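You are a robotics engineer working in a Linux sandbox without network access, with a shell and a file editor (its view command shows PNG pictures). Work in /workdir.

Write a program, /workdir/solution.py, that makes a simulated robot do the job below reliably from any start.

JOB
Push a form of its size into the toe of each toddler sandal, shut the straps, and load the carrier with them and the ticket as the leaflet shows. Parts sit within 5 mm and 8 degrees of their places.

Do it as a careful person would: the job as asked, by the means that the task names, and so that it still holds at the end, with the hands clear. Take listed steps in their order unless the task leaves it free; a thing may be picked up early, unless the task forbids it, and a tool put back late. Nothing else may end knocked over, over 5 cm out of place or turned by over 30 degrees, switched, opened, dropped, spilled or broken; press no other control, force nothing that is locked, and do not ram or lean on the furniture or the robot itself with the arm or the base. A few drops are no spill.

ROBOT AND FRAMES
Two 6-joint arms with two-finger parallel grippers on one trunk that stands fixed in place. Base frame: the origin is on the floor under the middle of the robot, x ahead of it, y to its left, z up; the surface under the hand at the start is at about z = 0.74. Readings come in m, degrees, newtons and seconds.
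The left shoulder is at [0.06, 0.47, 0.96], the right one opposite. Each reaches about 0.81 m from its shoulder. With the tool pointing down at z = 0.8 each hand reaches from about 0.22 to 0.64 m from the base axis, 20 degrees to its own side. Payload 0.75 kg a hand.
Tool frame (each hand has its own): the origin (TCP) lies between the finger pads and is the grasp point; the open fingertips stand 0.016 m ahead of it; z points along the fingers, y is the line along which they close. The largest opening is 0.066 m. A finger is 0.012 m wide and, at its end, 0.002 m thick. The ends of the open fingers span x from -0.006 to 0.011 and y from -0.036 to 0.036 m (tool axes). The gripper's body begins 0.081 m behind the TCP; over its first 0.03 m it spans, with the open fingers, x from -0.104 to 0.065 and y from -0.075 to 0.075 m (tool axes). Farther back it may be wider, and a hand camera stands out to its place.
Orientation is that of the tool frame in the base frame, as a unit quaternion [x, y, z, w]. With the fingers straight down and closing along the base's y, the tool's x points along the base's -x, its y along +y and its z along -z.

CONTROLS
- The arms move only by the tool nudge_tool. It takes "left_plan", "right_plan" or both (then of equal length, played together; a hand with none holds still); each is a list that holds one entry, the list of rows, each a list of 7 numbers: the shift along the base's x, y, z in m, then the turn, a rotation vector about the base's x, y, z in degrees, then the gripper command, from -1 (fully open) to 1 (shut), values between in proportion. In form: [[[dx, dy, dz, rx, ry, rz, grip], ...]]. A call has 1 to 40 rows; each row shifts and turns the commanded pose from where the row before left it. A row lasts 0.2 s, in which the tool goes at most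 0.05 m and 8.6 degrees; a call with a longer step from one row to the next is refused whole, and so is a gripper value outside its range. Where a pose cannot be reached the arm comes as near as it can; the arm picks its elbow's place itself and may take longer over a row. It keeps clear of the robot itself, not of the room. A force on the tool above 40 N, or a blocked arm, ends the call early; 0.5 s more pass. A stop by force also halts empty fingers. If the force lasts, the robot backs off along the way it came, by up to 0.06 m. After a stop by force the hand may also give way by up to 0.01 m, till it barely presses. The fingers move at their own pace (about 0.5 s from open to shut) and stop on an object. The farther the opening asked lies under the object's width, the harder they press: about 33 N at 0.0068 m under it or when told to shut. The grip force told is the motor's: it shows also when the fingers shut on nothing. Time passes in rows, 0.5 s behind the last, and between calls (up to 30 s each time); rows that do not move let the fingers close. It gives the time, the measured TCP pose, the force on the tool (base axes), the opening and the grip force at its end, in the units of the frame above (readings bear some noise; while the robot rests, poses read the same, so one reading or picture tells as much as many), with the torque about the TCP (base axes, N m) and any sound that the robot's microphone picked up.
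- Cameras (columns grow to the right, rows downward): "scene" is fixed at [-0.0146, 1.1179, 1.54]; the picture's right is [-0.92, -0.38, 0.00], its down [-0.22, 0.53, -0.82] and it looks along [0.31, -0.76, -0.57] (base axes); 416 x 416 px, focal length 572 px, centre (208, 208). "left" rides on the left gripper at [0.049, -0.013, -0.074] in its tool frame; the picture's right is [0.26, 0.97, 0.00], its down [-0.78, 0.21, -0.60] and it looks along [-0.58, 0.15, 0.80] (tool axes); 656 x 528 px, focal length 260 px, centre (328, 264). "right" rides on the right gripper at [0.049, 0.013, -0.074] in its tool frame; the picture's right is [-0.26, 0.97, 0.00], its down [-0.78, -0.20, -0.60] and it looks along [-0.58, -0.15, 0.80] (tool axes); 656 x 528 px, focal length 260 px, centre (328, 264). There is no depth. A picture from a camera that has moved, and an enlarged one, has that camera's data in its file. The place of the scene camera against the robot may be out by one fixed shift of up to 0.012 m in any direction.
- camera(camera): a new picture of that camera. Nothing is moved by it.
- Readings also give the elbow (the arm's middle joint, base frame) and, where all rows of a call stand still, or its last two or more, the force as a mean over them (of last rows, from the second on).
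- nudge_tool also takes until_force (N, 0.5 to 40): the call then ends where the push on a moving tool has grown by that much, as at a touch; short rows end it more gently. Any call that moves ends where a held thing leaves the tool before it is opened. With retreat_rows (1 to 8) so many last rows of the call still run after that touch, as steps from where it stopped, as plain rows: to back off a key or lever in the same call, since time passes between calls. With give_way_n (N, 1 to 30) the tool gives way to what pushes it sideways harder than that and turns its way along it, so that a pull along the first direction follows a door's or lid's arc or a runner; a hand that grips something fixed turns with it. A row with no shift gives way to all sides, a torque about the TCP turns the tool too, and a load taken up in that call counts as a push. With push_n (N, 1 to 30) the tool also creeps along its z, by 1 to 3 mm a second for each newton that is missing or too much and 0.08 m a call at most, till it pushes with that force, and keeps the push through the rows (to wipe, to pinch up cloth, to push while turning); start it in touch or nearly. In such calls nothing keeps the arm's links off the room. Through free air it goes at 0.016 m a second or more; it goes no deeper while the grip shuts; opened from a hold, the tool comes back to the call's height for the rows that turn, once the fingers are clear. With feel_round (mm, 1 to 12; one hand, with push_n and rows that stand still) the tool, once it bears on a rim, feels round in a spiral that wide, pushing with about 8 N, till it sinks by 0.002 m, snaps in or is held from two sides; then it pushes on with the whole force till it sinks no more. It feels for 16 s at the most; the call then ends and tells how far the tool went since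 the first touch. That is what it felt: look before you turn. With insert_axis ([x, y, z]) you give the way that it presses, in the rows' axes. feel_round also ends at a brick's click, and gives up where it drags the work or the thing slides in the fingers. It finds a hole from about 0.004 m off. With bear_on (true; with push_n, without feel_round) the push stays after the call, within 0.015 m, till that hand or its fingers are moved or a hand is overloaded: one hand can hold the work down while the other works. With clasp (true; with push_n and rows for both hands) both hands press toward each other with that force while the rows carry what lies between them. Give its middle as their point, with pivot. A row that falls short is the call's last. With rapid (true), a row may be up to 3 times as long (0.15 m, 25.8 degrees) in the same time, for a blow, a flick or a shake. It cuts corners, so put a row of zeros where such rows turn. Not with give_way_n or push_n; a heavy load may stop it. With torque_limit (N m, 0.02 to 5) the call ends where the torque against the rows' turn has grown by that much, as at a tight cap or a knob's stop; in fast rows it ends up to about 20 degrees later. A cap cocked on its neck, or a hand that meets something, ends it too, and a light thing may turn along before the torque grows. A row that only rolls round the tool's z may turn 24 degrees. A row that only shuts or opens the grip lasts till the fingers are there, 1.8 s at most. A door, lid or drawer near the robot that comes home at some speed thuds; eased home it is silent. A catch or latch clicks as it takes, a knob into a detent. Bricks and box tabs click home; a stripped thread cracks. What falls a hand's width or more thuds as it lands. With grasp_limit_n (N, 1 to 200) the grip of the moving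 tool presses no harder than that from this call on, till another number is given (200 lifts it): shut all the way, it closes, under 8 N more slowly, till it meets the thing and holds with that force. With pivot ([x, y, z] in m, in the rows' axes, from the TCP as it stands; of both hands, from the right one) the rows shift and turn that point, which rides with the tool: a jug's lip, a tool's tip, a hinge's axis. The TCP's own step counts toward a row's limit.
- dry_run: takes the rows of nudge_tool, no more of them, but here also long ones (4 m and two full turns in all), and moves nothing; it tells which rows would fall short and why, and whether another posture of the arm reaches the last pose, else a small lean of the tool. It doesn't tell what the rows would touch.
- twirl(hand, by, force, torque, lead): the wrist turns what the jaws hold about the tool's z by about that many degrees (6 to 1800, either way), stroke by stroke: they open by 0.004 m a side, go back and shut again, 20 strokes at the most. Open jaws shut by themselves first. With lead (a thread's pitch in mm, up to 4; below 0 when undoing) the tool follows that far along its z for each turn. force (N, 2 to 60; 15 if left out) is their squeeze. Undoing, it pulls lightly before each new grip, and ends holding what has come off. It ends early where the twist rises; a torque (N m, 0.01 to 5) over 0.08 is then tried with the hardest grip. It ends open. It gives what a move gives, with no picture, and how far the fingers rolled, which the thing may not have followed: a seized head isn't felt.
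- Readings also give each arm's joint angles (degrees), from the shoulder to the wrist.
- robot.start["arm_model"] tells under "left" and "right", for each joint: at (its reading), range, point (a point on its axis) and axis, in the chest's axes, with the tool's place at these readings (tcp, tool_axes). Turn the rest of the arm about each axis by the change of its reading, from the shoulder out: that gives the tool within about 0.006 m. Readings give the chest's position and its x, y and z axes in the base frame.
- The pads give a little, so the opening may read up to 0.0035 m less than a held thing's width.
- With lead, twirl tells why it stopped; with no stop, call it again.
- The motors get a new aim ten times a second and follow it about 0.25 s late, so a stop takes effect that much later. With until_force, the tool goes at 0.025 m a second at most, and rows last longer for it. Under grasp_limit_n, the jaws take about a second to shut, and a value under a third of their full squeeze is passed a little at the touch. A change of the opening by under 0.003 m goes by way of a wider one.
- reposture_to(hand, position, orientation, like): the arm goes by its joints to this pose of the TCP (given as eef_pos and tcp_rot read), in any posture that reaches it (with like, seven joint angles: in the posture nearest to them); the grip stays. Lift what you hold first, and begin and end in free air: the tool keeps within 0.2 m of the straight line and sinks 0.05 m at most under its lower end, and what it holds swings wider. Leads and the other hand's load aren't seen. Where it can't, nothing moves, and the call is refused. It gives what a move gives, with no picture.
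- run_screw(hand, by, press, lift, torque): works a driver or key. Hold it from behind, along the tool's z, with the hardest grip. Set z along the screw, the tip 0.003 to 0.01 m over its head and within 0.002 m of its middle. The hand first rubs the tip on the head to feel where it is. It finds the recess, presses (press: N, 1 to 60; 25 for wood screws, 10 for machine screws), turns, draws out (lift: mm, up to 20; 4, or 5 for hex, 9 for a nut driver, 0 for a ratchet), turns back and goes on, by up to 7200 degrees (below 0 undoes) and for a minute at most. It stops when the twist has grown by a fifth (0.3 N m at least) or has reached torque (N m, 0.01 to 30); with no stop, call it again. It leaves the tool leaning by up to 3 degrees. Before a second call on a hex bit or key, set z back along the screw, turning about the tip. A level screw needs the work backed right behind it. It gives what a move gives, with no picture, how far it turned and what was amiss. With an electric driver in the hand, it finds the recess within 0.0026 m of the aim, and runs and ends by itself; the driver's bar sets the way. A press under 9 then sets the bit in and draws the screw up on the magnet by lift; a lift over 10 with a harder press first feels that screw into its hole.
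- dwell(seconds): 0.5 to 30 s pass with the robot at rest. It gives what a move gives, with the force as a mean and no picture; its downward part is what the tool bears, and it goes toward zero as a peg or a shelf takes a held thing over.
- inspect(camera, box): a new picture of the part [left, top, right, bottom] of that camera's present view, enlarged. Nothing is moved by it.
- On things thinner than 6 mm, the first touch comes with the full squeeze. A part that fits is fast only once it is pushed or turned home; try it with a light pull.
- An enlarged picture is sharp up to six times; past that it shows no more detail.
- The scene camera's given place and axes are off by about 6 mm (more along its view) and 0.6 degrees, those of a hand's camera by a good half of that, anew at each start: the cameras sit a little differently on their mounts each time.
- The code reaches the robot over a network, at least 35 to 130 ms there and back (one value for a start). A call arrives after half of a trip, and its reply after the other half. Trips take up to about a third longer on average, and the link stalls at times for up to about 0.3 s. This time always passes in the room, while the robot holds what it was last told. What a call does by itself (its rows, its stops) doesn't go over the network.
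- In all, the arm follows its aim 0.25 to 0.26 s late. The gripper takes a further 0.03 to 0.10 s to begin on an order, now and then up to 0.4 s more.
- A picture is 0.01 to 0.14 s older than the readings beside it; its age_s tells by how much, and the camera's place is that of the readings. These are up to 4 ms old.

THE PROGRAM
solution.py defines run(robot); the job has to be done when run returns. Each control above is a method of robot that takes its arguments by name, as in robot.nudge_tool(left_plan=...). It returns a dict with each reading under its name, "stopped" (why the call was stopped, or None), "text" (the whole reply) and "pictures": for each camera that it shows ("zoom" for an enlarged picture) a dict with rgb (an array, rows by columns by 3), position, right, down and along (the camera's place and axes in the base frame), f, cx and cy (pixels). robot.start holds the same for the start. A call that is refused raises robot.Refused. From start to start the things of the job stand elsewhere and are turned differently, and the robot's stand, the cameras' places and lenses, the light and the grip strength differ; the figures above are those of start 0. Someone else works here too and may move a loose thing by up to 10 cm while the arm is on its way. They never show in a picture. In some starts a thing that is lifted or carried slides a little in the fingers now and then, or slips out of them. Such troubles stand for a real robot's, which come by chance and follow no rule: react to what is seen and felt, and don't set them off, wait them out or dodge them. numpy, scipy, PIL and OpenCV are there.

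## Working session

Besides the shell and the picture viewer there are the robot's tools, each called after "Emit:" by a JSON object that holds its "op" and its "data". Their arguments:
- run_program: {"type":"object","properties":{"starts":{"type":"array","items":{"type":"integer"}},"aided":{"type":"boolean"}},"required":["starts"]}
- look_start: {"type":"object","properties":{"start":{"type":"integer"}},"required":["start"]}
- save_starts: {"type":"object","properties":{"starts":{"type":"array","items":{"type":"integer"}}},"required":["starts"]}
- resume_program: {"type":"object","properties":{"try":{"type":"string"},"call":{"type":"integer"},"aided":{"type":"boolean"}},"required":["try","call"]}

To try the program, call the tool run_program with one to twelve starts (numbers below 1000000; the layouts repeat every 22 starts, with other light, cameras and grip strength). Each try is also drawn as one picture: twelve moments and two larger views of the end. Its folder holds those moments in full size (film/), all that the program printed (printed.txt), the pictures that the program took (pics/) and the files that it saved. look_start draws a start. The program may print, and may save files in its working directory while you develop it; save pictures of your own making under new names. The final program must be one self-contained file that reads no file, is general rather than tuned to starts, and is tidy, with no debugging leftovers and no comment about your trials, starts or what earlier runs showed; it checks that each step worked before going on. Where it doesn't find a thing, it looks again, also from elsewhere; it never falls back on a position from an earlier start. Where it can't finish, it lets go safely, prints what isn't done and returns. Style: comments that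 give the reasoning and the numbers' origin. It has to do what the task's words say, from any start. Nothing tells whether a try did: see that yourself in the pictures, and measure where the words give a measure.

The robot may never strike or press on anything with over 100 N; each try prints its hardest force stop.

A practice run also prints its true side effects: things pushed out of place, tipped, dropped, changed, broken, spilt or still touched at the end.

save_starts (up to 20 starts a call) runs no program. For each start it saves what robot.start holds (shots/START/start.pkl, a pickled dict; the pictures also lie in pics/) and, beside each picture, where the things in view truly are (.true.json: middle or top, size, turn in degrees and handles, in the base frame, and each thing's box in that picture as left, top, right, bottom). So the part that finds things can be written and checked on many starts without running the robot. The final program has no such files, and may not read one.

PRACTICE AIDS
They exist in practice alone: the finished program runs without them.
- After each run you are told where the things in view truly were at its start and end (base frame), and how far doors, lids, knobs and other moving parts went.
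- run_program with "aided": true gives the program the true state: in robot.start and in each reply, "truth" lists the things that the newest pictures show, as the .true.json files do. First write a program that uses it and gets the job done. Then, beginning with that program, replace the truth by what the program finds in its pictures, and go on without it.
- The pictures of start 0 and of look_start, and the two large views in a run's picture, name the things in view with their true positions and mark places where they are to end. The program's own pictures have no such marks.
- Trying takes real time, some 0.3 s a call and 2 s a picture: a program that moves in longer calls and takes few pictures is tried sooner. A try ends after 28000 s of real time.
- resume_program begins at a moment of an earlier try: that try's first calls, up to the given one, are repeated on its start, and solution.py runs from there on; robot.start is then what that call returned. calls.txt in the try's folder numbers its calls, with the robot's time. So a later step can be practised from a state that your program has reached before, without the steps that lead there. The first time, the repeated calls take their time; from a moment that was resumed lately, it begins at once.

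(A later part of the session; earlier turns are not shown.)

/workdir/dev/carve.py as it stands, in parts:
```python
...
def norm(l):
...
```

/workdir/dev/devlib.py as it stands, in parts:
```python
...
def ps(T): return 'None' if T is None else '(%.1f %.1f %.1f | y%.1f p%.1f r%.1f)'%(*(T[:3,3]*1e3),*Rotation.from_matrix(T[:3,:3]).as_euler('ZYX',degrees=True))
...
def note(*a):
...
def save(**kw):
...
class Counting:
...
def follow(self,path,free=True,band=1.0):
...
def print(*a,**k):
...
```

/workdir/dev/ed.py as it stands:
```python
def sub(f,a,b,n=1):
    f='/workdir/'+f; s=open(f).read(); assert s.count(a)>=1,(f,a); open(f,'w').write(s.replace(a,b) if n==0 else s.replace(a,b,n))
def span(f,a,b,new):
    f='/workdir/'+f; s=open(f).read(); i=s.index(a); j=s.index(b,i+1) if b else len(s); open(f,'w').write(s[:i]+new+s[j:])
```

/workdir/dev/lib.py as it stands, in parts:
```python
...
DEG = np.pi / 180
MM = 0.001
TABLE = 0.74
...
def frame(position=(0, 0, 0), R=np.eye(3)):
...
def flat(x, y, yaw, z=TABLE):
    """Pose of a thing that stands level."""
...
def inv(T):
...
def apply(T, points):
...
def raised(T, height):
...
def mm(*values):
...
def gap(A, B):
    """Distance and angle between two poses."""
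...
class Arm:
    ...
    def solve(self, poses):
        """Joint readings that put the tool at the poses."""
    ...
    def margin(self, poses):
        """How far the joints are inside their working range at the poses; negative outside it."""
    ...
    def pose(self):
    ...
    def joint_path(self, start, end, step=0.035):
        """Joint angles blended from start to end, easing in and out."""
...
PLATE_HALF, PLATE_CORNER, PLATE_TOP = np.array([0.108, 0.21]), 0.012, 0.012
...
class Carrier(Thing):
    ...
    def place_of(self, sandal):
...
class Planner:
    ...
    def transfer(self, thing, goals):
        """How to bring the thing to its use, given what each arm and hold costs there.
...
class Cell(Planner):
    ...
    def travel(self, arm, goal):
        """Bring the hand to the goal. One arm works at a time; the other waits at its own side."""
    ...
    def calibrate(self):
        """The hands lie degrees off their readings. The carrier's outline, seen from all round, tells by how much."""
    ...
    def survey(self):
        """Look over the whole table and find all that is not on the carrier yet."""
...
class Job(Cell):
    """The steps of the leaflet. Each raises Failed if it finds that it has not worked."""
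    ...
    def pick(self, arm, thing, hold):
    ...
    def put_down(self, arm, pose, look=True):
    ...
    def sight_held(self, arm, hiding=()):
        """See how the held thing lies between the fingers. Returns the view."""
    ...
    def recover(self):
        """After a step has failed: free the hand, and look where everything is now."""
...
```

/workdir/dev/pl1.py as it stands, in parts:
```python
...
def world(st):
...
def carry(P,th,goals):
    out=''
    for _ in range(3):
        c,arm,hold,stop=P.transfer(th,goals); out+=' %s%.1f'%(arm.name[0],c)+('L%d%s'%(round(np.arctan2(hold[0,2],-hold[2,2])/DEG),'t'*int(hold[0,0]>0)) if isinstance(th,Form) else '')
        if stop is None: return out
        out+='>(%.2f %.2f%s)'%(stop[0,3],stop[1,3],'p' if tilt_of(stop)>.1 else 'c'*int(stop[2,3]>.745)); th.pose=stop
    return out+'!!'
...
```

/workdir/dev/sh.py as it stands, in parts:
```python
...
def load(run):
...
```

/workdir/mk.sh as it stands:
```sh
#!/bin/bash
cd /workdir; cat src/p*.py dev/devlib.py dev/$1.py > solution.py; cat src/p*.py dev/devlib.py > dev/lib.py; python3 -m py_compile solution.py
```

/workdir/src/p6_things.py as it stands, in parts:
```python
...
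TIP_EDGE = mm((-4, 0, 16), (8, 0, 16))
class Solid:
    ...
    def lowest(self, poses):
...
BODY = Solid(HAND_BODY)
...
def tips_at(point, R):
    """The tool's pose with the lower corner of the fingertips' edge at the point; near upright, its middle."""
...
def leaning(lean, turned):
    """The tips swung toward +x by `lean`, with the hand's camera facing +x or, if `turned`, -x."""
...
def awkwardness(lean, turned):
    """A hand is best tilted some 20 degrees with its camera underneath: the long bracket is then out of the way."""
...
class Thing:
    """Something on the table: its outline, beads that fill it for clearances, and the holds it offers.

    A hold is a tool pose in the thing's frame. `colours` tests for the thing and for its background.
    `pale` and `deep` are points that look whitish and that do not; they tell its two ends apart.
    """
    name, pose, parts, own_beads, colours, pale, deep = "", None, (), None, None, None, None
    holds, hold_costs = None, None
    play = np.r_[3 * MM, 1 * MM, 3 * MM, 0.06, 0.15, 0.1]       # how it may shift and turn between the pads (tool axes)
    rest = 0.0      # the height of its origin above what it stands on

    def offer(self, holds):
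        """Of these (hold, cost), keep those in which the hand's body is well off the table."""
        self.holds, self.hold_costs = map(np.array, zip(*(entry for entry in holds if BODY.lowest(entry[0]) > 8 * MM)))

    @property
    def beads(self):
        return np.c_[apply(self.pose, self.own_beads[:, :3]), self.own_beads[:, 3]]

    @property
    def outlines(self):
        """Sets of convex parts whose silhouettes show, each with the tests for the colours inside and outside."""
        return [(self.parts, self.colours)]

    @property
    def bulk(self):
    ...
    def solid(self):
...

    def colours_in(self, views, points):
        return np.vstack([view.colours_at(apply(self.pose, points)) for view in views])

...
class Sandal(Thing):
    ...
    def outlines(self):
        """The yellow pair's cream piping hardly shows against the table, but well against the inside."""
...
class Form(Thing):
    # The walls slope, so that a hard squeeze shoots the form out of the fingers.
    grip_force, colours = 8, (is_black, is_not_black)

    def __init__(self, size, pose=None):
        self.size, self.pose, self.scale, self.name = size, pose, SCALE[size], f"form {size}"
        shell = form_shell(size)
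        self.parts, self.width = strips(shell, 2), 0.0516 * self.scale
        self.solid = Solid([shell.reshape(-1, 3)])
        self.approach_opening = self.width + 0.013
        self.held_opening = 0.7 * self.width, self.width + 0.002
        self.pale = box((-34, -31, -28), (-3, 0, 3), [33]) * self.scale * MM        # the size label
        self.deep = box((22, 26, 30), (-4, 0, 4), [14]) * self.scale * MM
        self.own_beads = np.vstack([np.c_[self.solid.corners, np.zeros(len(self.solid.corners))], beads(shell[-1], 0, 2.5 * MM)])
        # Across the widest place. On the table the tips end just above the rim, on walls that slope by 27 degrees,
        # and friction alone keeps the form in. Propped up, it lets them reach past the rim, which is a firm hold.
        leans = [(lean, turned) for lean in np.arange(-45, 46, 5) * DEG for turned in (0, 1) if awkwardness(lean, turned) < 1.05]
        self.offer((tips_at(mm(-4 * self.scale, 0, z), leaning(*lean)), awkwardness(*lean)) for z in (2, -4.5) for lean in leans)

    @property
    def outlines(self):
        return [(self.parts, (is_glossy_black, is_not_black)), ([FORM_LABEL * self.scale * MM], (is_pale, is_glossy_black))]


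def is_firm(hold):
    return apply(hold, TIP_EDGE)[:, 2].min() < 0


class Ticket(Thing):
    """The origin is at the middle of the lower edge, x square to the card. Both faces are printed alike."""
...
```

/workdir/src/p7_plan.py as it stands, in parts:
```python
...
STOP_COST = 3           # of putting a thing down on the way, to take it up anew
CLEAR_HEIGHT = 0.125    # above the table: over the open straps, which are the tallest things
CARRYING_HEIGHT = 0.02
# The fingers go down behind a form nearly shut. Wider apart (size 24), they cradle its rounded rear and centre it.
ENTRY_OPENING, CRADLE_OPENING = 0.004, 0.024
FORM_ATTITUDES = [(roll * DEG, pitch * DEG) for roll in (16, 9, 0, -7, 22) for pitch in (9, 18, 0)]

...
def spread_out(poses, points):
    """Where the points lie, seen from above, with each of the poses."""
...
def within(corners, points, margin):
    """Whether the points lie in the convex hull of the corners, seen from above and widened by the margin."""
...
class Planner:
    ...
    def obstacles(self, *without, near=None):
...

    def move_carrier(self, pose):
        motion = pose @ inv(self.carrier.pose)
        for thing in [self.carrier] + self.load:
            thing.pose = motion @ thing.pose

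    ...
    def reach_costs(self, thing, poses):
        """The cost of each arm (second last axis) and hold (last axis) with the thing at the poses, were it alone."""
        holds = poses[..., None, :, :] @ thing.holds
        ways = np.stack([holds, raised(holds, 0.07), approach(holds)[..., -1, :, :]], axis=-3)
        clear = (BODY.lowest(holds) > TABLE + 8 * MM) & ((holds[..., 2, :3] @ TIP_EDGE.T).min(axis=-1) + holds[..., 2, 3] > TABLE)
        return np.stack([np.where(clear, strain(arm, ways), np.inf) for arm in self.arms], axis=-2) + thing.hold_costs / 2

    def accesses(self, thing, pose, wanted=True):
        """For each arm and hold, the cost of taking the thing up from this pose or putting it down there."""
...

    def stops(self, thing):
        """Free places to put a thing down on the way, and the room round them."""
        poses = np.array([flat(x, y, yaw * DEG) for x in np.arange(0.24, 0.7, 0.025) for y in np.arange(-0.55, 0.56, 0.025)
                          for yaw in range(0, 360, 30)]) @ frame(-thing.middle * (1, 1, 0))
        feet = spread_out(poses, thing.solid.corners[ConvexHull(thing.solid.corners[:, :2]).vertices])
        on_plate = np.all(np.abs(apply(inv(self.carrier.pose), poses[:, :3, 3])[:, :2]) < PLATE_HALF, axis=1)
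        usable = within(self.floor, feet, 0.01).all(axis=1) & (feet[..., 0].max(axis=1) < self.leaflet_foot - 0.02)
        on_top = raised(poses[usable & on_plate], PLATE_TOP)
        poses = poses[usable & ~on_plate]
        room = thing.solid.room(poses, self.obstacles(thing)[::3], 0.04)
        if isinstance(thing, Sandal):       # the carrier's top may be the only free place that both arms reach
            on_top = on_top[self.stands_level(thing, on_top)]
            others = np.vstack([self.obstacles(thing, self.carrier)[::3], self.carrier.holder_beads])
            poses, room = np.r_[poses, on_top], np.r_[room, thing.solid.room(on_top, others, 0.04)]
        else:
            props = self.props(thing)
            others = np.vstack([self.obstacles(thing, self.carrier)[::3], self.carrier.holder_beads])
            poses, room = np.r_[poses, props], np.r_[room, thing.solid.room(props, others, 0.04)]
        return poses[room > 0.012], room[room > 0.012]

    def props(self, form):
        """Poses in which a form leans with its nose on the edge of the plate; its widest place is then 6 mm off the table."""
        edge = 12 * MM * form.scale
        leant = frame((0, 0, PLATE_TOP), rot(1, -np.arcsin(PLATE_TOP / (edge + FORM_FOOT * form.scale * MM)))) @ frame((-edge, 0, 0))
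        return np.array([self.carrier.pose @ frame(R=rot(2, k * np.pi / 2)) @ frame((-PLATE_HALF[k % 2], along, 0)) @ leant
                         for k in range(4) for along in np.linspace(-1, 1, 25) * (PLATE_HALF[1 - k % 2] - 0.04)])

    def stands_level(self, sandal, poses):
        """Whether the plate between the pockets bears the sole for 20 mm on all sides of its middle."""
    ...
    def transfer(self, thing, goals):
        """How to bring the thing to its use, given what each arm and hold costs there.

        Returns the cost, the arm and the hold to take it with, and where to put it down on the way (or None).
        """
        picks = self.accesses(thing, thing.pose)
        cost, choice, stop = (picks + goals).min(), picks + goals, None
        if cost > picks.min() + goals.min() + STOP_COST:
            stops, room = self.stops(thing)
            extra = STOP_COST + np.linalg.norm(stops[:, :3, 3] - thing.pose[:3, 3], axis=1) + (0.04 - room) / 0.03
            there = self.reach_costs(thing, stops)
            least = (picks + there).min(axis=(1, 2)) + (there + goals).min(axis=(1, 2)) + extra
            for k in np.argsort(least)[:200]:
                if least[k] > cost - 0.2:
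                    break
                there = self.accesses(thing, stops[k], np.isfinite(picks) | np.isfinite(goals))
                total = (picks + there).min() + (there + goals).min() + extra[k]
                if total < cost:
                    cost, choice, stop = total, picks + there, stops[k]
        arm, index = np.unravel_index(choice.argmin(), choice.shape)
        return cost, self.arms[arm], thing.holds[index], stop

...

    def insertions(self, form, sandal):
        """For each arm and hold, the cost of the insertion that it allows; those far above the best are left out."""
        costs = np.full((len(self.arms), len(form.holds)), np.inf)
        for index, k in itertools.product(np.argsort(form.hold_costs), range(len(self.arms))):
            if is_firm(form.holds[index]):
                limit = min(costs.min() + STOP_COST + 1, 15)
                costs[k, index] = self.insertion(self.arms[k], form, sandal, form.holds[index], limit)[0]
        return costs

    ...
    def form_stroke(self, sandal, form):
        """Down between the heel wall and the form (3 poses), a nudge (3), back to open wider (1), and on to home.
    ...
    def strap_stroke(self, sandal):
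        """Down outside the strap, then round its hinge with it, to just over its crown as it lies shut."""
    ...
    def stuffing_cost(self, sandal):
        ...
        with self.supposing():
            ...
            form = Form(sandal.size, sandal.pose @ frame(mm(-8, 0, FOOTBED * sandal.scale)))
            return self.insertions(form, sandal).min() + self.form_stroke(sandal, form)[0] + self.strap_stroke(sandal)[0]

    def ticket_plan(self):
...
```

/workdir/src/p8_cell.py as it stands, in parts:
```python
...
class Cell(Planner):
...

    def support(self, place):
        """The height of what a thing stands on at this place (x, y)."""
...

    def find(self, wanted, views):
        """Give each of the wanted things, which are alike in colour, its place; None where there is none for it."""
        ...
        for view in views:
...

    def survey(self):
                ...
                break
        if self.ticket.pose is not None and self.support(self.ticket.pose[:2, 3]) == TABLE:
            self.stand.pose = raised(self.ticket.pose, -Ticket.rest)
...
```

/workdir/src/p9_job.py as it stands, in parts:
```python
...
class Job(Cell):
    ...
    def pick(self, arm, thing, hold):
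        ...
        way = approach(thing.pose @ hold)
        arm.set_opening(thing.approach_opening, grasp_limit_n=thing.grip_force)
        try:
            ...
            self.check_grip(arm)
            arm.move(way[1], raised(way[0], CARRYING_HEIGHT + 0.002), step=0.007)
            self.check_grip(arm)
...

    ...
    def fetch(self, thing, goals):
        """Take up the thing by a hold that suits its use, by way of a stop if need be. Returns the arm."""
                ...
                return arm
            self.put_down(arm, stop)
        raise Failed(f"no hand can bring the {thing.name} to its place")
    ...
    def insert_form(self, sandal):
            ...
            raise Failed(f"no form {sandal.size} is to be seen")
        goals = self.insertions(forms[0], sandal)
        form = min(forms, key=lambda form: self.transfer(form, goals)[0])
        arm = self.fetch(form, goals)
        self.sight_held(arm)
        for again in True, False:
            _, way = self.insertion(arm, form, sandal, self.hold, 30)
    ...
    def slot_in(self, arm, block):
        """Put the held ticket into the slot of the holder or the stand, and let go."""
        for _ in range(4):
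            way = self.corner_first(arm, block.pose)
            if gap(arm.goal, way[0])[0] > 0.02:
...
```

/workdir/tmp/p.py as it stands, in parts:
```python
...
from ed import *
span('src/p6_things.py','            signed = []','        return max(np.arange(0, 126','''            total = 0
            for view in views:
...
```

```bash
cd /workdir; python3 - <<'E'
import sys; sys.path.insert(0,'dev')
from ed import *
f='src/p6_things.py'
span(f,'        leans = [(lean, turned) for lean in np.arange(-45, 46, 5)','    @property\n    def outlines(self):\n        return [(self.parts, (is_glossy','''        self.offer((tips_at(mm(-4 * self.scale, 0, z), leaning(lean, turned)), awkwardness(lean, turned))
                   for z, most in [(2, 45), (-4.5, 25)] for lean in np.arange(-45, most + 1, 5) * DEG for turned in (0, 1)
                   if awkwardness(lean, turned) < 1.05)

''')
E
cat > dev/e26.py <<'E'
def run(robot):
    robot=Counting(robot); t=time.process_time(); j=None
    try:
        j=Job(robot); j.calibrate(); j.survey()
        for k,form in enumerate(j.forms[:3]):
          for tries in range(2):
            res=[]
            try:
                if form.pose is None: break
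                home=form.pose
                goals=np.array([[abs(np.arctan2(h[0,2],-h[2,2])/DEG-20)/5+(h[0,0]>0)*9 if is_firm(h) else np.inf for h in form.holds]]*2)
                form.grip_force=8
                cost,arm,hold,stop=j.transfer(form,goals)
                if stop is not None: j.pick(arm,form,hold); j.put_down(arm,stop); cost,arm,hold,stop=j.transfer(form,goals)
                form.grip_force=(8,20,14)[k]
                j.pick(arm,form,hold); T=sorted([t for t in robot.truth if 'toe form' in t['name']],key=lambda t:np.linalg.norm(np.subtract(t['centre'],form.pose[:3,3])))[0]
                res.append('F%d tilt%d op%.1f'%(form.grip_force,T['tilt'],arm.opening*1e3)); j.sight_held(arm); h0=j.hold; res.append(ps(inv(hold@inv(j.hold))))
                yaws=np.arange(-360,361,10); P=np.array([flat(*home[:2,3],y*DEG,TABLE+.045)@j.hold for y in yaws]); ok=(arm.margin(P)>4*DEG)&(np.abs(yaws)<=180); q=arm.solve(P)
                a,b=np.nanargmin(np.where(ok,q[:,5],np.nan)),np.nanargmax(np.where(ok,q[:,5],np.nan))
                for n in range(12):
                    arm.follow(arm.joint_path(arm.wanted,q[(a,b)[n%2]])) if n else j.travel(arm,P[a])
                    j.sight_held(arm); d=h0@inv(j.hold); h0=j.hold
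                    res.append('.' if np.linalg.norm(d[:3,3])<.001 and gap(d,np.eye(4))[1]<2*DEG else '[%.0f %.0f %.0f %.0fd]'%(*d[:3,3]*1e3,gap(d,np.eye(4))[1]/DEG))
                j.put_down(arm,home,look=False); print(k,*res); break
            except Failed as e:
                print(k,*res,'LOST',str(e)[-90:-45]); j.recover()
    except Exception as e: print('FAILED',repr(e)); note(traceback.format_exc())
    finally: print('calls',robot.n,'cpu %.0f'%(time.process_time()-t)); save(errors=[a.errors for a in j.arms],carrier=j.carrier.pose)
E
./mk.sh e26
```

```text
(no output)
```

Emit:
{"op": "run_program", "data": {"starts": [0,7,50,57], "aided": true}}

```text
start 0: the program ran to its end; ended at 1449 s after 442 calls; force stops 0; side effects: st form yellow r is still touched; picture: runs/048_start0/film.png
truly, at the start (base frame, m): sandal carrier middle [0.554, 0.085, 0.754], turned -90.0 degrees; pink left toddler sandal middle [0.39, -0.281, 0.77], turned -10.0 degrees; large toe form middle [0.307, 0.271, 0.757], turned 121.0 degrees; pink right toddler sandal middle [0.514, 0.456, 0.77], turned -176.0 degrees; large toe form middle [0.349, -0.017, 0.757], turned 155.0 degrees; yellow left toddler sandal middle [0.562, -0.236, 0.767], turned 8.0 degrees; small toe form middle [0.358, 0.087, 0.756], turned 38.0 degrees; yellow right toddler sandal middle [0.353, 0.456, 0.767], turned 149.0 degrees; small toe form middle [0.346, -0.131, 0.756], turned 69.0 degrees; lot ticket middle [0.741, -0.185, 0.785], turned -58.0 degrees; pink left toddler sandal strap middle [0.455, -0.278, 0.797], turned to 95.1 degrees (shut 0.0, open 125.0); yellow right toddler sandal strap middle [0.394, 0.415, 0.79], turned to 95.1 degrees (shut 0.0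, open 125.0); yellow left toddler sandal strap middle [0.616, -0.214, 0.791], turned to 95.0 degrees (shut 0.0, open 125.0); pink right toddler sandal strap middle [0.578, 0.446, 0.796], turned to 95.1 degrees (shut 0.0, open 125.0)
truly, at the end (base frame, m): sandal carrier middle [0.554, 0.085, 0.754], turned -90.0 degrees; pink left toddler sandal middle [0.39, -0.281, 0.77], turned -10.0 degrees; large toe form middle [0.307, 0.272, 0.757], turned 126.0 degrees; pink right toddler sandal middle [0.514, 0.456, 0.77], turned -176.0 degrees; large toe form middle [0.424, -0.051, 0.764], turned -92.0 degrees; yellow left toddler sandal middle [0.562, -0.236, 0.767], turned 8.0 degrees; small toe form middle [0.427, 0.1, 0.762], turned -90.0 degrees; yellow right toddler sandal middle [0.353, 0.456, 0.767], turned 149.0 degrees; small toe form middle [0.429, 0.029, 0.784], turned -91.0 degrees; lot ticket middle [0.741, -0.185, 0.785], turned -58.0 degrees; pink left toddler sandal strap middle [0.455, -0.278, 0.797], turned to 95.1 degrees (shut 0.0, open 125.0); yellow left toddler sandal strap middle [0.616, -0.214, 0.791], turned to 95.0 degrees (shut 0.0, open 125.0); leaflet middle [0.793, 0.106, 0.873], turned -89.0 degrees; ticket stand middle [0.741, -0.185, 0.752], turned -58.0 degrees; yellow right toddler sandal strap middle [0.394, 0.415, 0.79], turned to 95.1 degrees (shut 0.0, open 125.0); pink right toddler sandal strap middle [0.578, 0.446, 0.796], turned to 95.1 degrees (shut 0.0, open 125.0)
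truly, parts that move: pink left toddler sandal strap turns from 0 (shut) to 125 (open) degrees: 95.1 at the start, 95.1 to 95.1 on the way, 95.1 at the end; yellow right toddler sandal strap turns from 0 (shut) to 125 (open) degrees: 95.1 at the start, 95.1 to 95.1 on the way, 95.1 at the end; yellow left toddler sandal strap turns from 0 (shut) to 125 (open) degrees: 95 at the start, 95 to 95 on the way, 95 at the end; pink right toddler sandal strap turns from 0 (shut) to 125 (open) degrees: 95.1 at the start, 95.1 to 95.1 on the way, 95.1 at the end
0 F8 tilt22 op51.5 (0.3 1.0 0.9 | y3.8 p-2.5 r-1.4) . [-1 -0 -1 4d] . . . . . . . [-1 -0 -2 2d] . [0 0 0 2d]
1 F20 tilt22 op50.6 (0.7 0.3 0.7 | y-1.2 p-1.6 r0.7) [-1 0 -1 2d] [1 0 -1 1d] [-1 -0 1 0d] [-1 1 -3 3d] [-1 -0 1 1d] [1 1 -2 1d] [-3 -0 -0 3d] [-0 0 -1 1d] [-0 -0 -5 5d] [0 -0 -0 5d] [-1 0 0 1d] . LOST 
1 LOST 
2 F14 tilt23 op45.9 (-1.7 0.5 2.9 | y1.4 p-1.3 r-1.2) [-2 0 2 2d] . . . . . . . . . . . LOST 
FAILED ValueError('All-NaN slice encountered')
calls 442 cpu 51

start 7: the program ran to its end; ended at 1078 s after 341 calls; force stops 0; side effects: none; picture: runs/048_start7/film.png
truly, at the start (base frame, m): sandal carrier middle [0.535, 0.038, 0.754], turned -96.0 degrees; pink left toddler sandal middle [0.349, -0.32, 0.77], turned 149.0 degrees; large toe form middle [0.338, 0.247, 0.757], turned -103.0 degrees; pink right toddler sandal middle [0.488, 0.417, 0.77], turned -98.0 degrees; large toe form middle [0.325, 0.029, 0.757], turned -4.0 degrees; yellow left toddler sandal middle [0.538, -0.27, 0.767], turned 116.0 degrees; small toe form middle [0.308, 0.151, 0.756], turned -121.0 degrees; yellow right toddler sandal middle [0.319, 0.426, 0.767], turned 160.0 degrees; small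 toe form middle [0.322, -0.092, 0.756], turned 106.0 degrees; lot ticket middle [0.699, -0.248, 0.785], turned -100.0 degrees; yellow left toddler sandal strap middle [0.501, -0.225, 0.791], turned to 95.1 degrees (shut 0.0, open 125.0); pink left toddler sandal strap middle [0.287, -0.301, 0.797], turned to 95.1 degrees (shut 0.0, open 125.0); yellow right toddler sandal strap middle [0.367, 0.393, 0.79], turned to 95.1 degrees (shut 0.0, open 125.0)
truly, at the end (base frame, m): sandal carrier middle [0.537, 0.037, 0.754], turned -96.0 degrees; pink left toddler sandal middle [0.349, -0.32, 0.77], turned 149.0 degrees; large toe form middle [0.348, 0.245, 0.757], turned -101.0 degrees; pink right toddler sandal middle [0.488, 0.417, 0.77], turned -98.0 degrees; large toe form middle [0.322, 0.022, 0.757], turned -3.0 degrees; yellow left toddler sandal middle [0.538, -0.27, 0.767], turned 116.0 degrees; small toe form middle [0.411, 0.112, 0.761], turned -96.0 degrees; yellow right toddler sandal middle [0.319, 0.426, 0.767], turned 160.0 degrees; small toe form middle [0.322, -0.092, 0.756], turned 106.0 degrees; lot ticket middle [0.699, -0.248, 0.785], turned -100.0 degrees; yellow right toddler sandal strap middle [0.367, 0.393, 0.79], turned to 95.1 degrees (shut 0.0, open 125.0); pink left toddler sandal strap middle [0.287, -0.301, 0.797], turned to 95.1 degrees (shut 0.0, open 125.0); yellow left toddler sandal strap middle [0.501, -0.225, 0.791], turned to 95.1 degrees (shut 0.0, open 125.0); pink right toddler sandal strap middle [0.512, 0.477, 0.796], turned to 95.1 degrees (shut 0.0, open 125.0)
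truly, parts that move: yellow left toddler sandal strap turns from 0 (shut) to 125 (open) degrees: 95.1 at the start, 95.1 to 95.1 on the way, 95.1 at the end; pink left toddler sandal strap turns from 0 (shut) to 125 (open) degrees: 95.1 at the start, 95.1 to 95.1 on the way, 95.1 at the end; yellow right toddler sandal strap turns from 0 (shut) to 125 (open) degrees: 95.1 at the start, 95.1 to 95.1 on the way, 95.1 at the end; pink right toddler sandal strap turns from 0 (shut) to 125 (open) degrees: 95.1 at the start, 95.1 to 95.1 on the way, 95.1 at the end
0 F8 tilt24 op50.5 (0.4 0.3 0.5 | y0.8 p2.3 r2.0) [-2 -1 0 3d] . . . . . . . . . [-1 -0 -1 2d] .
1 F20 tilt24 op51.0 (-1.7 1.4 1.0 | y4.1 p-0.4 r0.4) [0 0 2 3d] [-1 -0 -0 1d] [-2 -0 -1 3d] [2 -1 0 3d] [-1 0 -1 3d] [0 -0 1 2d] [-1 0 -1 2d] . . [1 -0 1 2d] [-2 0 -2 4d] [1 -1 0 5d]
2 F14 tilt25 op45.8 (-0.6 1.0 -1.0 | y2.1 p-0.9 r-0.4) LOST 
2 F14 tilt21 op45.4 (1.1 0.8 1.0 | y0.1 p-5.0 r1.8) [1 -0 1 2d] [-1 1 1 2d] [-1 -1 -2 4d] [1 0 1 2d] [-1 -1 -1 3d] . [-1 -1 -1 3d] [2 2 2 5d] LOST 
calls 341 cpu 38

start 50: the program ran to its end; ended at 1110 s after 372 calls; force stops 0; side effects: none; picture: runs/048_start50/film.png
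truly, at the start (base frame, m): sandal carrier middle [0.531, -0.095, 0.754], turned -88.0 degrees; pink left toddler sandal middle [0.321, -0.478, 0.77], turned 19.0 degrees; large toe form middle [0.337, 0.14, 0.757], turned 180.0 degrees; pink right toddler sandal middle [0.577, 0.229, 0.77], turned -84.0 degrees; large toe form middle [0.327, -0.126, 0.757], turned 30.0 degrees; yellow left toddler sandal middle [0.509, -0.411, 0.767], turned 8.0 degrees; small toe form middle [0.327, 0.007, 0.756], turned 102.0 degrees; yellow right toddler sandal middle [0.376, 0.281, 0.767], turned -28.0 degrees; small toe form middle [0.349, -0.291, 0.756], turned -139.0 degrees; lot ticket middle [0.616, -0.46, 0.785], turned -54.0 degrees; pink left toddler sandal strap middle [0.376, -0.442, 0.797], turned to 95.1 degrees (shut 0.0, open 125.0); yellow left toddler sandal strap middle [0.563, -0.389, 0.791], turned to 95.1 degrees (shut 0.0, open 125.0); yellow right toddler sandal strap middle [0.333, 0.32, 0.79], turned to 95.1 degrees (shut 0.0, open 125.0); pink right toddler sandal strap middle [0.585, 0.294, 0.796], turned to 95.1 degrees (shut 0.0, open 125.0); ticket stand middle [0.616, -0.46, 0.752], turned -54.0 degrees
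truly, at the end (base frame, m): sandal carrier middle [0.531, -0.095, 0.754], turned -88.0 degrees; pink left toddler sandal middle [0.321, -0.478, 0.77], turned 19.0 degrees; large toe form middle [0.408, -0.215, 0.764], turned -89.0 degrees; pink right toddler sandal middle [0.577, 0.229, 0.77], turned -84.0 degrees; large toe form middle [0.329, -0.123, 0.757], turned 26.0 degrees; yellow left toddler sandal middle [0.509, -0.411, 0.767], turned 8.0 degrees; small toe form middle [0.329, 0.004, 0.756], turned 99.0 degrees; yellow right toddler sandal middle [0.376, 0.281, 0.767], turned -28.0 degrees; small toe form middle [0.349, -0.291, 0.756], turned -139.0 degrees; lot ticket middle [0.616, -0.46, 0.785], turned -54.0 degrees; yellow right toddler sandal strap middle [0.333, 0.32, 0.79], turned to 95.1 degrees (shut 0.0, open 125.0); pink left toddler sandal strap middle [0.376, -0.442, 0.797], turned to 95.1 degrees (shut 0.0, open 125.0); pink right toddler sandal strap middle [0.585, 0.294, 0.796], turned to 95.1 degrees (shut 0.0, open 125.0); yellow left toddler sandal strap middle [0.563, -0.389, 0.791], turned to 95.1 degrees (shut 0.0, open 125.0)
truly, parts that move: pink left toddler sandal strap turns from 0 (shut) to 125 (open) degrees: 95.1 at the start, 95.1 to 95.1 on the way, 95.1 at the end; yellow left toddler sandal strap turns from 0 (shut) to 125 (open) degrees: 95.1 at the start, 95.1 to 95.1 on the way, 95.1 at the end; yellow right toddler sandal strap turns from 0 (shut) to 125 (open) degrees: 95.1 at the start, 95.1 to 95.1 on the way, 95.1 at the end; pink right toddler sandal strap turns from 0 (shut) to 125 (open) degrees: 95.1 at the start, 95.1 to 95.1 on the way, 95.1 at the end
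0 F8 tilt23 op51.3 (-0.7 -0.9 0.2 | y-2.6 p-1.4 r0.1) [-1 0 -0 3d] . [-2 0 -2 3d] . . . . . . . [-1 0 -1 3d] .
1 F20 tilt22 op50.8 (-0.2 -1.0 0.6 | y-3.6 p-3.8 r1.5) [0 -0 0 4d] . . . . . . . . . . . LOST 
1 F20 tilt23 op51.3 (-0.8 -0.8 -1.4 | y-1.4 p-2.6 r1.8) [0 -0 0 4d] . . . . . . . . . [-0 -0 2 2d] [-0 1 -2 3d]
2 F14 tilt25 op46.2 (-1.2 0.2 -1.4 | y2.1 p0.7 r-0.0) . . . . . . . [-2 1 -0 5d] . . [1 -0 0 2d] [-1 -0 -0 2d]
calls 372 cpu 34

start 57: the program ran to its end; ended at 1259 s after 375 calls; force stops 0; side effects: none; picture: runs/048_start57/film.png
truly, at the start (base frame, m): sandal carrier middle [0.52, 0.017, 0.754], turned -88.0 degrees; pink left toddler sandal middle [0.368, -0.416, 0.77], turned -124.0 degrees; large toe form middle [0.321, 0.242, 0.757], turned -51.0 degrees; pink right toddler sandal middle [0.548, 0.344, 0.77], turned 140.0 degrees; large toe form middle [0.315, 0.006, 0.757], turned -35.0 degrees; yellow left toddler sandal middle [0.554, -0.373, 0.767], turned -173.0 degrees; small toe form middle [0.326, 0.124, 0.756], turned -54.0 degrees; yellow right toddler sandal middle [0.368, 0.413, 0.767], turned -31.0 degrees; small toe form middle [0.353, -0.142, 0.756], turned -83.0 degrees; lot ticket middle [0.731, -0.297, 0.785], turned -53.0 degrees; pink right toddler sandal strap middle [0.587, 0.291, 0.796], turned to 95.1 degrees (shut 0.0, open 125.0); yellow right toddler sandal strap middle [0.327, 0.454, 0.79], turned to 95.1 degrees (shut 0.0, open 125.0)
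truly, at the end (base frame, m): sandal carrier middle [0.52, 0.017, 0.754], turned -88.0 degrees; pink left toddler sandal middle [0.368, -0.416, 0.77], turned -124.0 degrees; large toe form middle [0.382, 0.29, 0.757], turned 121.0 degrees; pink right toddler sandal middle [0.548, 0.344, 0.77], turned 140.0 degrees; yellow left toddler sandal middle [0.554, -0.373, 0.767], turned -173.0 degrees; small toe form middle [0.322, 0.125, 0.756], turned -55.0 degrees; yellow right toddler sandal middle [0.368, 0.413, 0.767], turned -31.0 degrees; small toe form middle [0.353, -0.142, 0.756], turned -83.0 degrees; lot ticket middle [0.731, -0.297, 0.785], turned -53.0 degrees; pink left toddler sandal strap middle [0.345, -0.477, 0.797], turned to 95.1 degrees (shut 0.0, open 125.0); pink right toddler sandal strap middle [0.587, 0.291, 0.796], turned to 95.1 degrees (shut 0.0, open 125.0); yellow right toddler sandal strap middle [0.327, 0.454, 0.79], turned to 95.1 degrees (shut 0.0, open 125.0); yellow left toddler sandal strap middle [0.499, -0.393, 0.791], turned to 95.1 degrees (shut 0.0, open 125.0)
truly, parts that move: pink right toddler sandal strap turns from 0 (shut) to 125 (open) degrees: 95.1 at the start, 95.1 to 95.1 on the way, 95.1 at the end; yellow right toddler sandal strap turns from 0 (shut) to 125 (open) degrees: 95.1 at the start, 95.1 to 95.1 on the way, 95.1 at the end; pink left toddler sandal strap turns from 0 (shut) to 125 (open) degrees: 95.1 at the start, 95.1 to 95.1 on the way, 95.1 at the end; yellow left toddler sandal strap turns from 0 (shut) to 125 (open) degrees: 95.1 at the start, 95.1 to 95.1 on the way, 95.1 at the end
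0 F8 tilt22 op51.0 (-1.4 -0.5 1.5 | y3.9 p-0.3 r1.0) [-0 -1 1 2d] [-4 -0 -2 6d] [-1 -1 0 1d] [-2 0 -1 3d] . [-2 -0 -1 3d] . LOST w 15 (left hand): the held thing left the too
0 F8 tilt23 op51.4 (-2.6 -0.4 1.9 | y-0.4 p1.3 r-1.4) [-1 0 0 3d] . [-2 0 -1 4d] . . . [1 0 -1 1d] [-2 -0 0 2d] [1 0 -1 1d] LOST  28 (right hand): the held thing left the too
1 F20 tilt23 op51.1 (-3.9 0.2 -3.6 | y0.4 p5.7 r0.1) [-3 2 -5 10d] . [1 0 -1 2d] . . . . . . . . .
2 F14 tilt28 op45.4 (-0.6 0.5 -0.7 | y2.0 p1.7 r1.4) [-2 -0 1 1d] . [-1 -0 -0 2d] [-1 -0 -1 2d] . [-1 0 -1 2d] [-1 -0 -1 3d] . . . . .
calls 375 cpu 44
```

```bash
cd /workdir; for r in 0 7 50; do echo == $r; grep -B3 " recover" runs/048_start$r/trace.txt | cut -c1-170 | head -16; done; grep -h -B8 "STOP" runs/048_start57/trace.txt | cut -c1-140 | grep -v "grip"; grep -h "grip" runs/048_start57/trace.txt | awk '{printf "%s ", $NF*1000}' | cut -c1-400
```

```text
== 0
 205/ 54    grip 0.0455
 206/ 55    fit sight_held<run form 24 d (0.2 -0.2 -0.5 | y-0.5 p0.1 r-0.5) share 0.57 len 0.32
 206/ 55 put_down right (349.9 -16.7 740.0 | y-115.3 p0.0 r0.0)
 206/ 55 recover
--
 257/ 68    carry 16 [32 31 32 32] cpu 0.1
 258/ 68    grip 0.0514
 259/ 69    fit sight_held<put_down form 24 d (3.8 -0.4 2.0 | y0.2 p-6.8 r-1.3) share 0.21 len 0.30
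 259/ 69 recover
--
 364/ 96    grip 0.0455
 365/ 97    fit sight_held<run form 21 d (0.0 0.2 0.3 | y0.4 p-0.5 r0.1) share 0.77 len 0.21
 365/ 97 put_down left (358.7 85.4 740.0 | y126.5 p0.0 r-0.0)
 365/ 97 recover
== 7
 221/ 53    carry 62 [32 32 33 36 35 32 32 32 32 32 32 35 38 29 29 45] cpu 0.2
 223/ 53    grip 0.0458
 224/ 54    fit sight_held<run form 21 d (-1.6 0.1 -0.7 | y-2.9 p5.3 r1.6) share 0.17 len 0.21
 224/ 54 recover
--
 315/ 78    fit sight_held<run form 21 d (1.8 2.1 2.4 | y1.2 p-2.9 r4.5) share 0.43 len 0.22
 317/ 78    grip 0.0404
 318/ 79    fit sight_held<run form 21 d (1.1 0.4 0.7 | y-1.2 p-5.2 r0.8) share 0.22 len 0.19
 318/ 79 recover
== 50
 181/ 48    grip 0.0507
 182/ 49    fit sight_held<run form 24 d (-0.3 -0.1 -0.2 | y-0.5 p0.3 r0.1) share 0.63 len 0.26
 182/ 49 put_down right (336.6 144.8 740.0 | y-90.2 p0.0 r-0.0)
 182/ 49 recover
 103/ 31    fit sight_held<run form 24 d (-2.5 0.1 -0.6 | y1.2 p2.6 r1.1) share 0.54 len 0.25
 106/ 32    fit sight_held<run form 24 d (0.0 -0.3 -0.2 | y-0.8 p0.5 r0.0) share 0.50 len 0.25
 109/ 33    fit sight_held<run form 24 d (-1.8 -0.1 -0.7 | y0.7 p2.5 r0.6) share 0.54 len 0.26
 112/ 34    fit sight_held<run form 24 d (-0.0 -0.1 0.1 | y-0.4 p0.0 r0.7) share 0.56 len 0.26
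 113/ 34    STOP stopped in row 15 (left hand): the held thing left the tool; the commanded pose is now the measured one
--
 195/ 56    fit sight_held<run form 24 d (-0.4 -0.1 0.1 | y0.2 p0.6 r-0.3) share 0.90 len 0.27
 197/ 56    lag <module><_run_code [0.2 1.  3.9] [ 0.1 -0.1 -0.1] op 0.0511
 198/ 57    fit sight_held<run form 24 d (0.8 0.2 -0.6 | y-0.1 p-0.7 r0.4) share 0.43 len 0.26
 201/ 58    fit sight_held<run form 24 d (-1.8 -0.3 0.5 | y-1.5 p1.4 r-0.2) share 0.83 len 0.27
 204/ 59    fit sight_held<run form 24 d (0.8 0.2 -0.6 | y-0.2 p-0.6 r0.3) share 0.45 len 0.27
 205/ 59    STOP stopped in row 28 (right hand): the held thing left the tool; the commanded pose is now the measured one
48.1 48.1 48.1 51 51 51 51 49.6 49.6 49.3 49.3 48.4 48.4 16.3 48.4 48.2 48.2 51.4 51.4 51.4 51.4 51.4 51.1 51.1 51.1 51.1 51.1 50.1 50.1 12 47.4 47.4 47.3 51.1 51.1 51.1 50.7 50.7 50.3 50.3 50.3 50.3 49.7 49.7 49.7 49.7 50.1 50.1 44.3 44.3 44.3 45.4 45.4 45.4 45.4 45.4 44.8 44.5 44.4 43.7 43.3 43.8 43.8 43.8 43.8 43.8 
```

```bash
cd /workdir; export OMP_NUM_THREADS=1; python3 - <<'E'
import sys; sys.path.insert(0,'dev')
from ed import *
f='src/p6_things.py'
sub(f,'''    rest = 0.0      # the height of its origin above what it stands on
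''','''    rest = 0.0      # the height of its origin above what it stands on
    haul_cost = 1   # of carrying it a metre to a stop
''')
sub(f,'''    def colours_in(self, views, points):''','''    def squeeze(self, hold):
        return self.grip_force

    def colours_in(self, views, points):''')
sub(f,'''    # The walls slope, so that a hard squeeze shoots the form out of the fingers.
    grip_force, colours = 8, (is_black, is_not_black)
''','''    colours, haul_cost = (is_black, is_not_black), 12
''')
sub(f,'''

def is_firm(hold):
    return apply(hold, TIP_EDGE)[:, 2].min() < 0
''','''
    @staticmethod
    def is_firm(hold):
        return apply(hold, TIP_EDGE)[:, 2].min() < 0

    def squeeze(self, hold):
        """On the sloping walls, a hard squeeze would shoot the form out of the fingers."""
        return 15 if self.is_firm(hold) else 8
''')
f='src/p7_plan.py'
sub(f,'CARRYING_HEIGHT = 0.02\n','CARRYING_HEIGHT = 0.014\n')
sub(f,'extra = STOP_COST + np.linalg.norm(stops[:, :3, 3] - thing.pose[:3, 3], axis=1) + (0.04 - room) / 0.03','extra = STOP_COST + thing.haul_cost * np.linalg.norm(stops[:, :3, 3] - thing.pose[:3, 3], axis=1) + (0.04 - room) / 0.03')
sub(f,'def insertions(self, form, sandal):','def insertions(self, form, sandal, firm=True):')
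sub(f,'if is_firm(form.holds[index]):','if form.is_firm(form.holds[index]) == firm:')
sub(f,'''        clear = (BODY.lowest(holds) > TABLE + 8 * MM) & ((holds[..., 2, :3] @ TIP_EDGE.T).min(axis=-1) + holds[..., 2, 3] > TABLE)
''','''        tips = TIP_EDGE @ np.swapaxes(holds[..., :3, :3], -1, -2) + holds[..., None, :3, 3]
        clear = (BODY.lowest(holds) > TABLE + 8 * MM) & np.all(tips[..., 2] > self.support(tips), axis=-1)
''')
sub(f,'''    def move_carrier(self, pose):''','''    def support(self, points):
        """The height of the table or the plate under the points."""
        local = (points[..., :2] - self.carrier.pose[:2, 3]) @ self.carrier.pose[:2, :2]
        return TABLE + PLATE_TOP * np.all(np.abs(local) < PLATE_HALF, axis=-1)

    def move_carrier(self, pose):''')
sub(f,'''        on_plate = np.all(np.abs(apply(inv(self.carrier.pose), poses[:, :3, 3])[:, :2]) < PLATE_HALF, axis=1)
''','''        on_plate = self.support(poses[:, :3, 3]) > TABLE
''')
span(f,'    def stops(self, thing):','    def props(','''    def stops(self, thing):
        """Free places to put a thing down on the way, and the room round them."""
        poses = np.array([flat(x, y, yaw * DEG) for x in np.arange(0.24, 0.7, 0.025) for y in np.arange(-0.55, 0.56, 0.025)
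                          for yaw in range(0, 360, 30)]) @ frame(-thing.middle * (1, 1, 0))
        feet = spread_out(poses, thing.solid.corners[ConvexHull(thing.solid.corners[:, :2]).vertices])
        poses = poses[within(self.floor, feet, 0.01).all(axis=1) & (feet[..., 0].max(axis=1) < self.leaflet_foot - 0.02)]
        on_plate = self.support(poses[:, :3, 3]) > TABLE
        poses, on_top = poses[~on_plate], raised(poses[on_plate], PLATE_TOP)
        # For a sandal, the carrier's top may be the only free place that both arms reach.
        on_top = on_top[self.stands_level(thing, on_top)] if isinstance(thing, Sandal) else self.props(thing)
        others = np.vstack([self.obstacles(thing, self.carrier)[::3], self.carrier.holder_beads])
        room = np.r_[thing.solid.room(poses, self.obstacles(thing)[::3], 0.04), thing.solid.room(on_top, others, 0.04)]
        return np.r_[poses, on_top][room > 0.012], room[room > 0.012]

''')
f='src/p8_cell.py'
span(f,'    def support(self, place):','    def find(','')
sub(f,'self.support(self.ticket.pose[:2, 3])','self.support(self.ticket.pose[:3, 3])')
f='src/p9_job.py'
sub(f,'grasp_limit_n=thing.grip_force','grasp_limit_n=thing.squeeze(hold)')
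sub(f,'''        for _ in range(3):
            cost, arm, hold, stop''','''        for _ in range(4):
            cost, arm, hold, stop''')
sub(f,'self.put_down(arm, stop)','self.put_down(arm, stop, look=isinstance(thing, Sandal))')
sub(f,'''        goals = self.insertions(forms[0], sandal)
        form = min(forms, key=lambda form: self.transfer(form, goals)[0])
        arm = self.fetch(form, goals)
        self.sight_held(arm)
''','''        for firm in True, False:
            goals = self.insertions(forms[0], sandal, firm)
            cost, form = min(((self.transfer(form, goals)[0], form) for form in forms), key=lambda entry: entry[0])
            if cost < np.inf:
                break
        arm = self.fetch(form, goals)
''')
sub(f,'raised(way[0], CARRYING_HEIGHT + 0.002), step=0.007)','raised(way[0], CARRYING_HEIGHT + 0.002), step=0.007)')
E
grep -n "def support" -A4 src/*.py; ./mk.sh e12; (python3 dev/pl1.py 0 1 2 3 4 5 6 7 8 9 10 > tmp/a.txt 2>&1 &  python3 dev/pl1.py 11 12 13 14 15 16 17 18 19 20 21 > tmp/b.txt 2>&1; wait); cat tmp/a.txt tmp/b.txt | grep -v ticket | sed 's/^\(.......\)[^|]*|/\1|/' | awk '{m=match($0,/ins[0-9.a-z]+/); v=substr($0,m+3,RLENGTH-3)+0; if (v>7.5 || $0~/inf|push[5-9]|push[0-9][0-9]|Err|Trace/) print}'; grep -c . tmp/a.txt tmp/b.txt
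```

```text
src/p7_plan.py:96:    def support(self, points):
src/p7_plan.py-97-        """The height of the table or the plate under the points."""
src/p7_plan.py-98-        local = (points[..., :2] - self.carrier.pose[:2, 3]) @ self.carrier.pose[:2, :2]
src/p7_plan.py-99-        return TABLE + PLATE_TOP * np.all(np.abs(local) < PLATE_HALF, axis=-1)
src/p7_plan.py-100-
Still running in the background as job /tmp/bash_jobs.1000/48d505c7b912 (pid 10212).
```

```bash
cd /workdir; tail -n +6 /tmp/bash_jobs.1000/48d505c7b912/stdout; cat tmp/a.txt tmp/b.txt | grep ticket | awk '{ if ($(NF-1)+0>3 || $0~/inf/) print}'; cat tmp/a.txt tmp/b.txt | grep -v ticket | sed 's/|.*//' | grep -E "inf$|!!|[lr]inf|[lr][0-9][0-9]\."
```

```text
 1 24 R| inf SHIFT[ 0. 75.] | ins8.5 linfL-45t push2.2 strap0.2
 1 21 L| 16.2 SHIFT[ 6. 25.] | ins7.2 r14.3L20>(0.48 -0.02p) l9.1L20 push5.9 strap0.9
 3 24 R| 7388.3 SHIFT[12. 50.] | ins8.5 l15.6L20>(0.40 -0.05p) r8.9L-25t push7.0 strap0.1
 3 21 L| inf SHIFT[  0. -25.] | ins11.4 linfL-45t push5.6 strap0.0
 4 24 R| inf SHIFT[-25. 100.] | ins4.8 l11.1L20>(0.47 0.23p) l5.8L20 push1.8 strap0.1
 5 24 R| insinf linfL-45t push3.2 strap0.5
 5 21 L| inf SHIFT[-12.  50.] | ins9.4 l16.6L20>(0.46 0.09p) l11.3L15 push8.4 strap0.7
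 8 24 R| inf SHIFT[ 0. 50.] | ins4.7 l10.8L15>(0.40 0.17p) l5.3L15 push1.7 strap0.0
11 24 R| inf SHIFT[-25. 100.] | ins4.4 r11.0L15>(0.41 0.02p) l5.1L15 push1.7 strap0.0
12 21 L| ins6.8 l13.6L20>(0.45 0.10p) l8.2L20 push5.2 strap0.8
13 24 R| inf SHIFT[ 0. 50.] | ins4.7 l11.4L20>(0.40 0.02p) l5.3L15 push1.7 strap0.0
15 24 R| ins4.3 linfL-45t push2.2 strap0.5
16 24 R| inf SHIFT[  0. 100.] | ins4.6 l10.2L20>(0.44 0.21p) l5.3L15 push1.7 strap0.0
17 24 L| insinf linfL-45t push14.6 strap1.4
18 24 R| inf SHIFT[ 0. 25.] | ins8.5 linfL-45t push2.2 strap0.2
tmp/a.txt:55
tmp/b.txt:55
 0 ticket inf shift [  0. -75.] -> 2.6; total [  0. -50.] back 0.3  50s
 4 ticket inf shift [   0. -100.] -> 3.0; total [-25.   0.] back 0.0  50s
12 ticket inf shift [  0. -25.] -> 11.5; total [  0. -75.] back inf  34s
17 ticket 0.4 shift [0. 0.] -> 0.4; total [ 6. 25.] back inf  53s
20 ticket inf shift [  0. 100.] -> 2.4; total [0. 0.] back 0.0  132s
```

```bash
cd /workdir; export OMP_NUM_THREADS=1; python3 - <<'E'
import sys; sys.path.insert(0,'dev')
from ed import *
f='src/p7_plan.py'
sub(f,'for pitch in (9, 18, 0)]','for pitch in (9, 0, 18, -7)]')
sub(f,'''            return self.insertions(form, sandal).min() + self.form_stroke(sandal, form)[0] + self.strap_stroke(sandal)[0]
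''','''            cost = self.insertions(form, sandal).min()
            if cost > 10:
                cost = min(cost, self.insertions(form, sandal, firm=False).min() + 6)
            return cost + self.form_stroke(sandal, form)[0] + self.strap_stroke(sandal)[0]
''')
E
./mk.sh e12; cat > dev/pl4.py <<'E'
from pl1 import *
def lean(h): return '%d%s'%(round(np.arctan2(h[0,2],-h[2,2])/DEG),'t'*int(h[0,0]>0))
for a in sys.argv[1:]:
    st,k,*d=map(int,a.split(',')); P=world(st); P.move_carrier(P.carrier.pose@frame(mm(*(d or (0,0)),0)))
    for i,s in enumerate(P.sandals[:k+1]):
        s.pose=P.carrier.place_of(s); P.load.append(s)
        if i<k: s.strap=0
    if k>=1: P.forms[0].pose=None
    if k>=2: P.forms[1].pose=None
    s=P.sandals[k]; f=P.forms[k]; t=time.time(); G=P.insertions(f,s)
    print(a,'sandal',s.pose[:2,3].round(3),'%.1fs'%(time.time()-t),[(P.arms[i].name[0],lean(f.holds[h]),round(G[i,h],1)) for i,h in zip(*np.nonzero(np.isfinite(G)))])
    pr=P.props(f); others=np.vstack([P.obstacles(f,P.carrier)[::3],P.carrier.holder_beads]); pr=pr[f.solid.room(pr,others,.04)>.012]
    R=P.reach_costs(f,pr); ok=np.isfinite(R+G).any(axis=(1,2)); print('  props',len(pr),'reach',ok.sum(),'access',sum(np.isfinite(P.accesses(f,p)+G).any() for p in pr[ok]),'transfer %.1f'%P.transfer(f,G)[0])
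E
cd dev; python3 pl4.py 1,1,0,75 3,2,12,25 5,1 15,1 17,0 18,1,0,25 5,2,-12,50 2>&1 | sed 's/np.float64//g'
```

```text
1,1,0,75 sandal [0.567 0.143] 0.4s [('l', '25', (8.5))]
  props 55 reach 0 access 0 transfer inf
3,2,12,25 sandal [0.531 0.043] 0.5s []
  props 50 reach 0 access 0 transfer inf
5,1 sandal [0.578 0.067] 0.2s []
  props 55 reach 0 access 0 transfer inf
15,1 sandal [ 0.499 -0.025] 0.8s [('r', '0', (7.9)), ('r', '5', (5.4)), ('r', '5t', (7.0)), ('r', '10', (5.0)), ('r', '10t', (5.3)), ('r', '15', (4.3)), ('r', '15t', (5.9)), ('r', '20', (4.5)), ('r', '20t', (6.5)), ('r', '25', (4.5))]
  props 35 reach 18 access 13 transfer inf
17,0 sandal [ 0.587 -0.004] 0.2s []
  props 40 reach 0 access 0 transfer inf
18,1,0,25 sandal [0.529 0.089] 0.4s [('l', '25', (8.5))]
  props 44 reach 0 access 0 transfer inf
5,2,-12,50 sandal [0.551 0.016] 0.4s [('l', '15', (9.4)), ('l', '20', (15.0)), ('l', '25', (10.7))]
  props 50 reach 7 access 7 transfer 16.7
```

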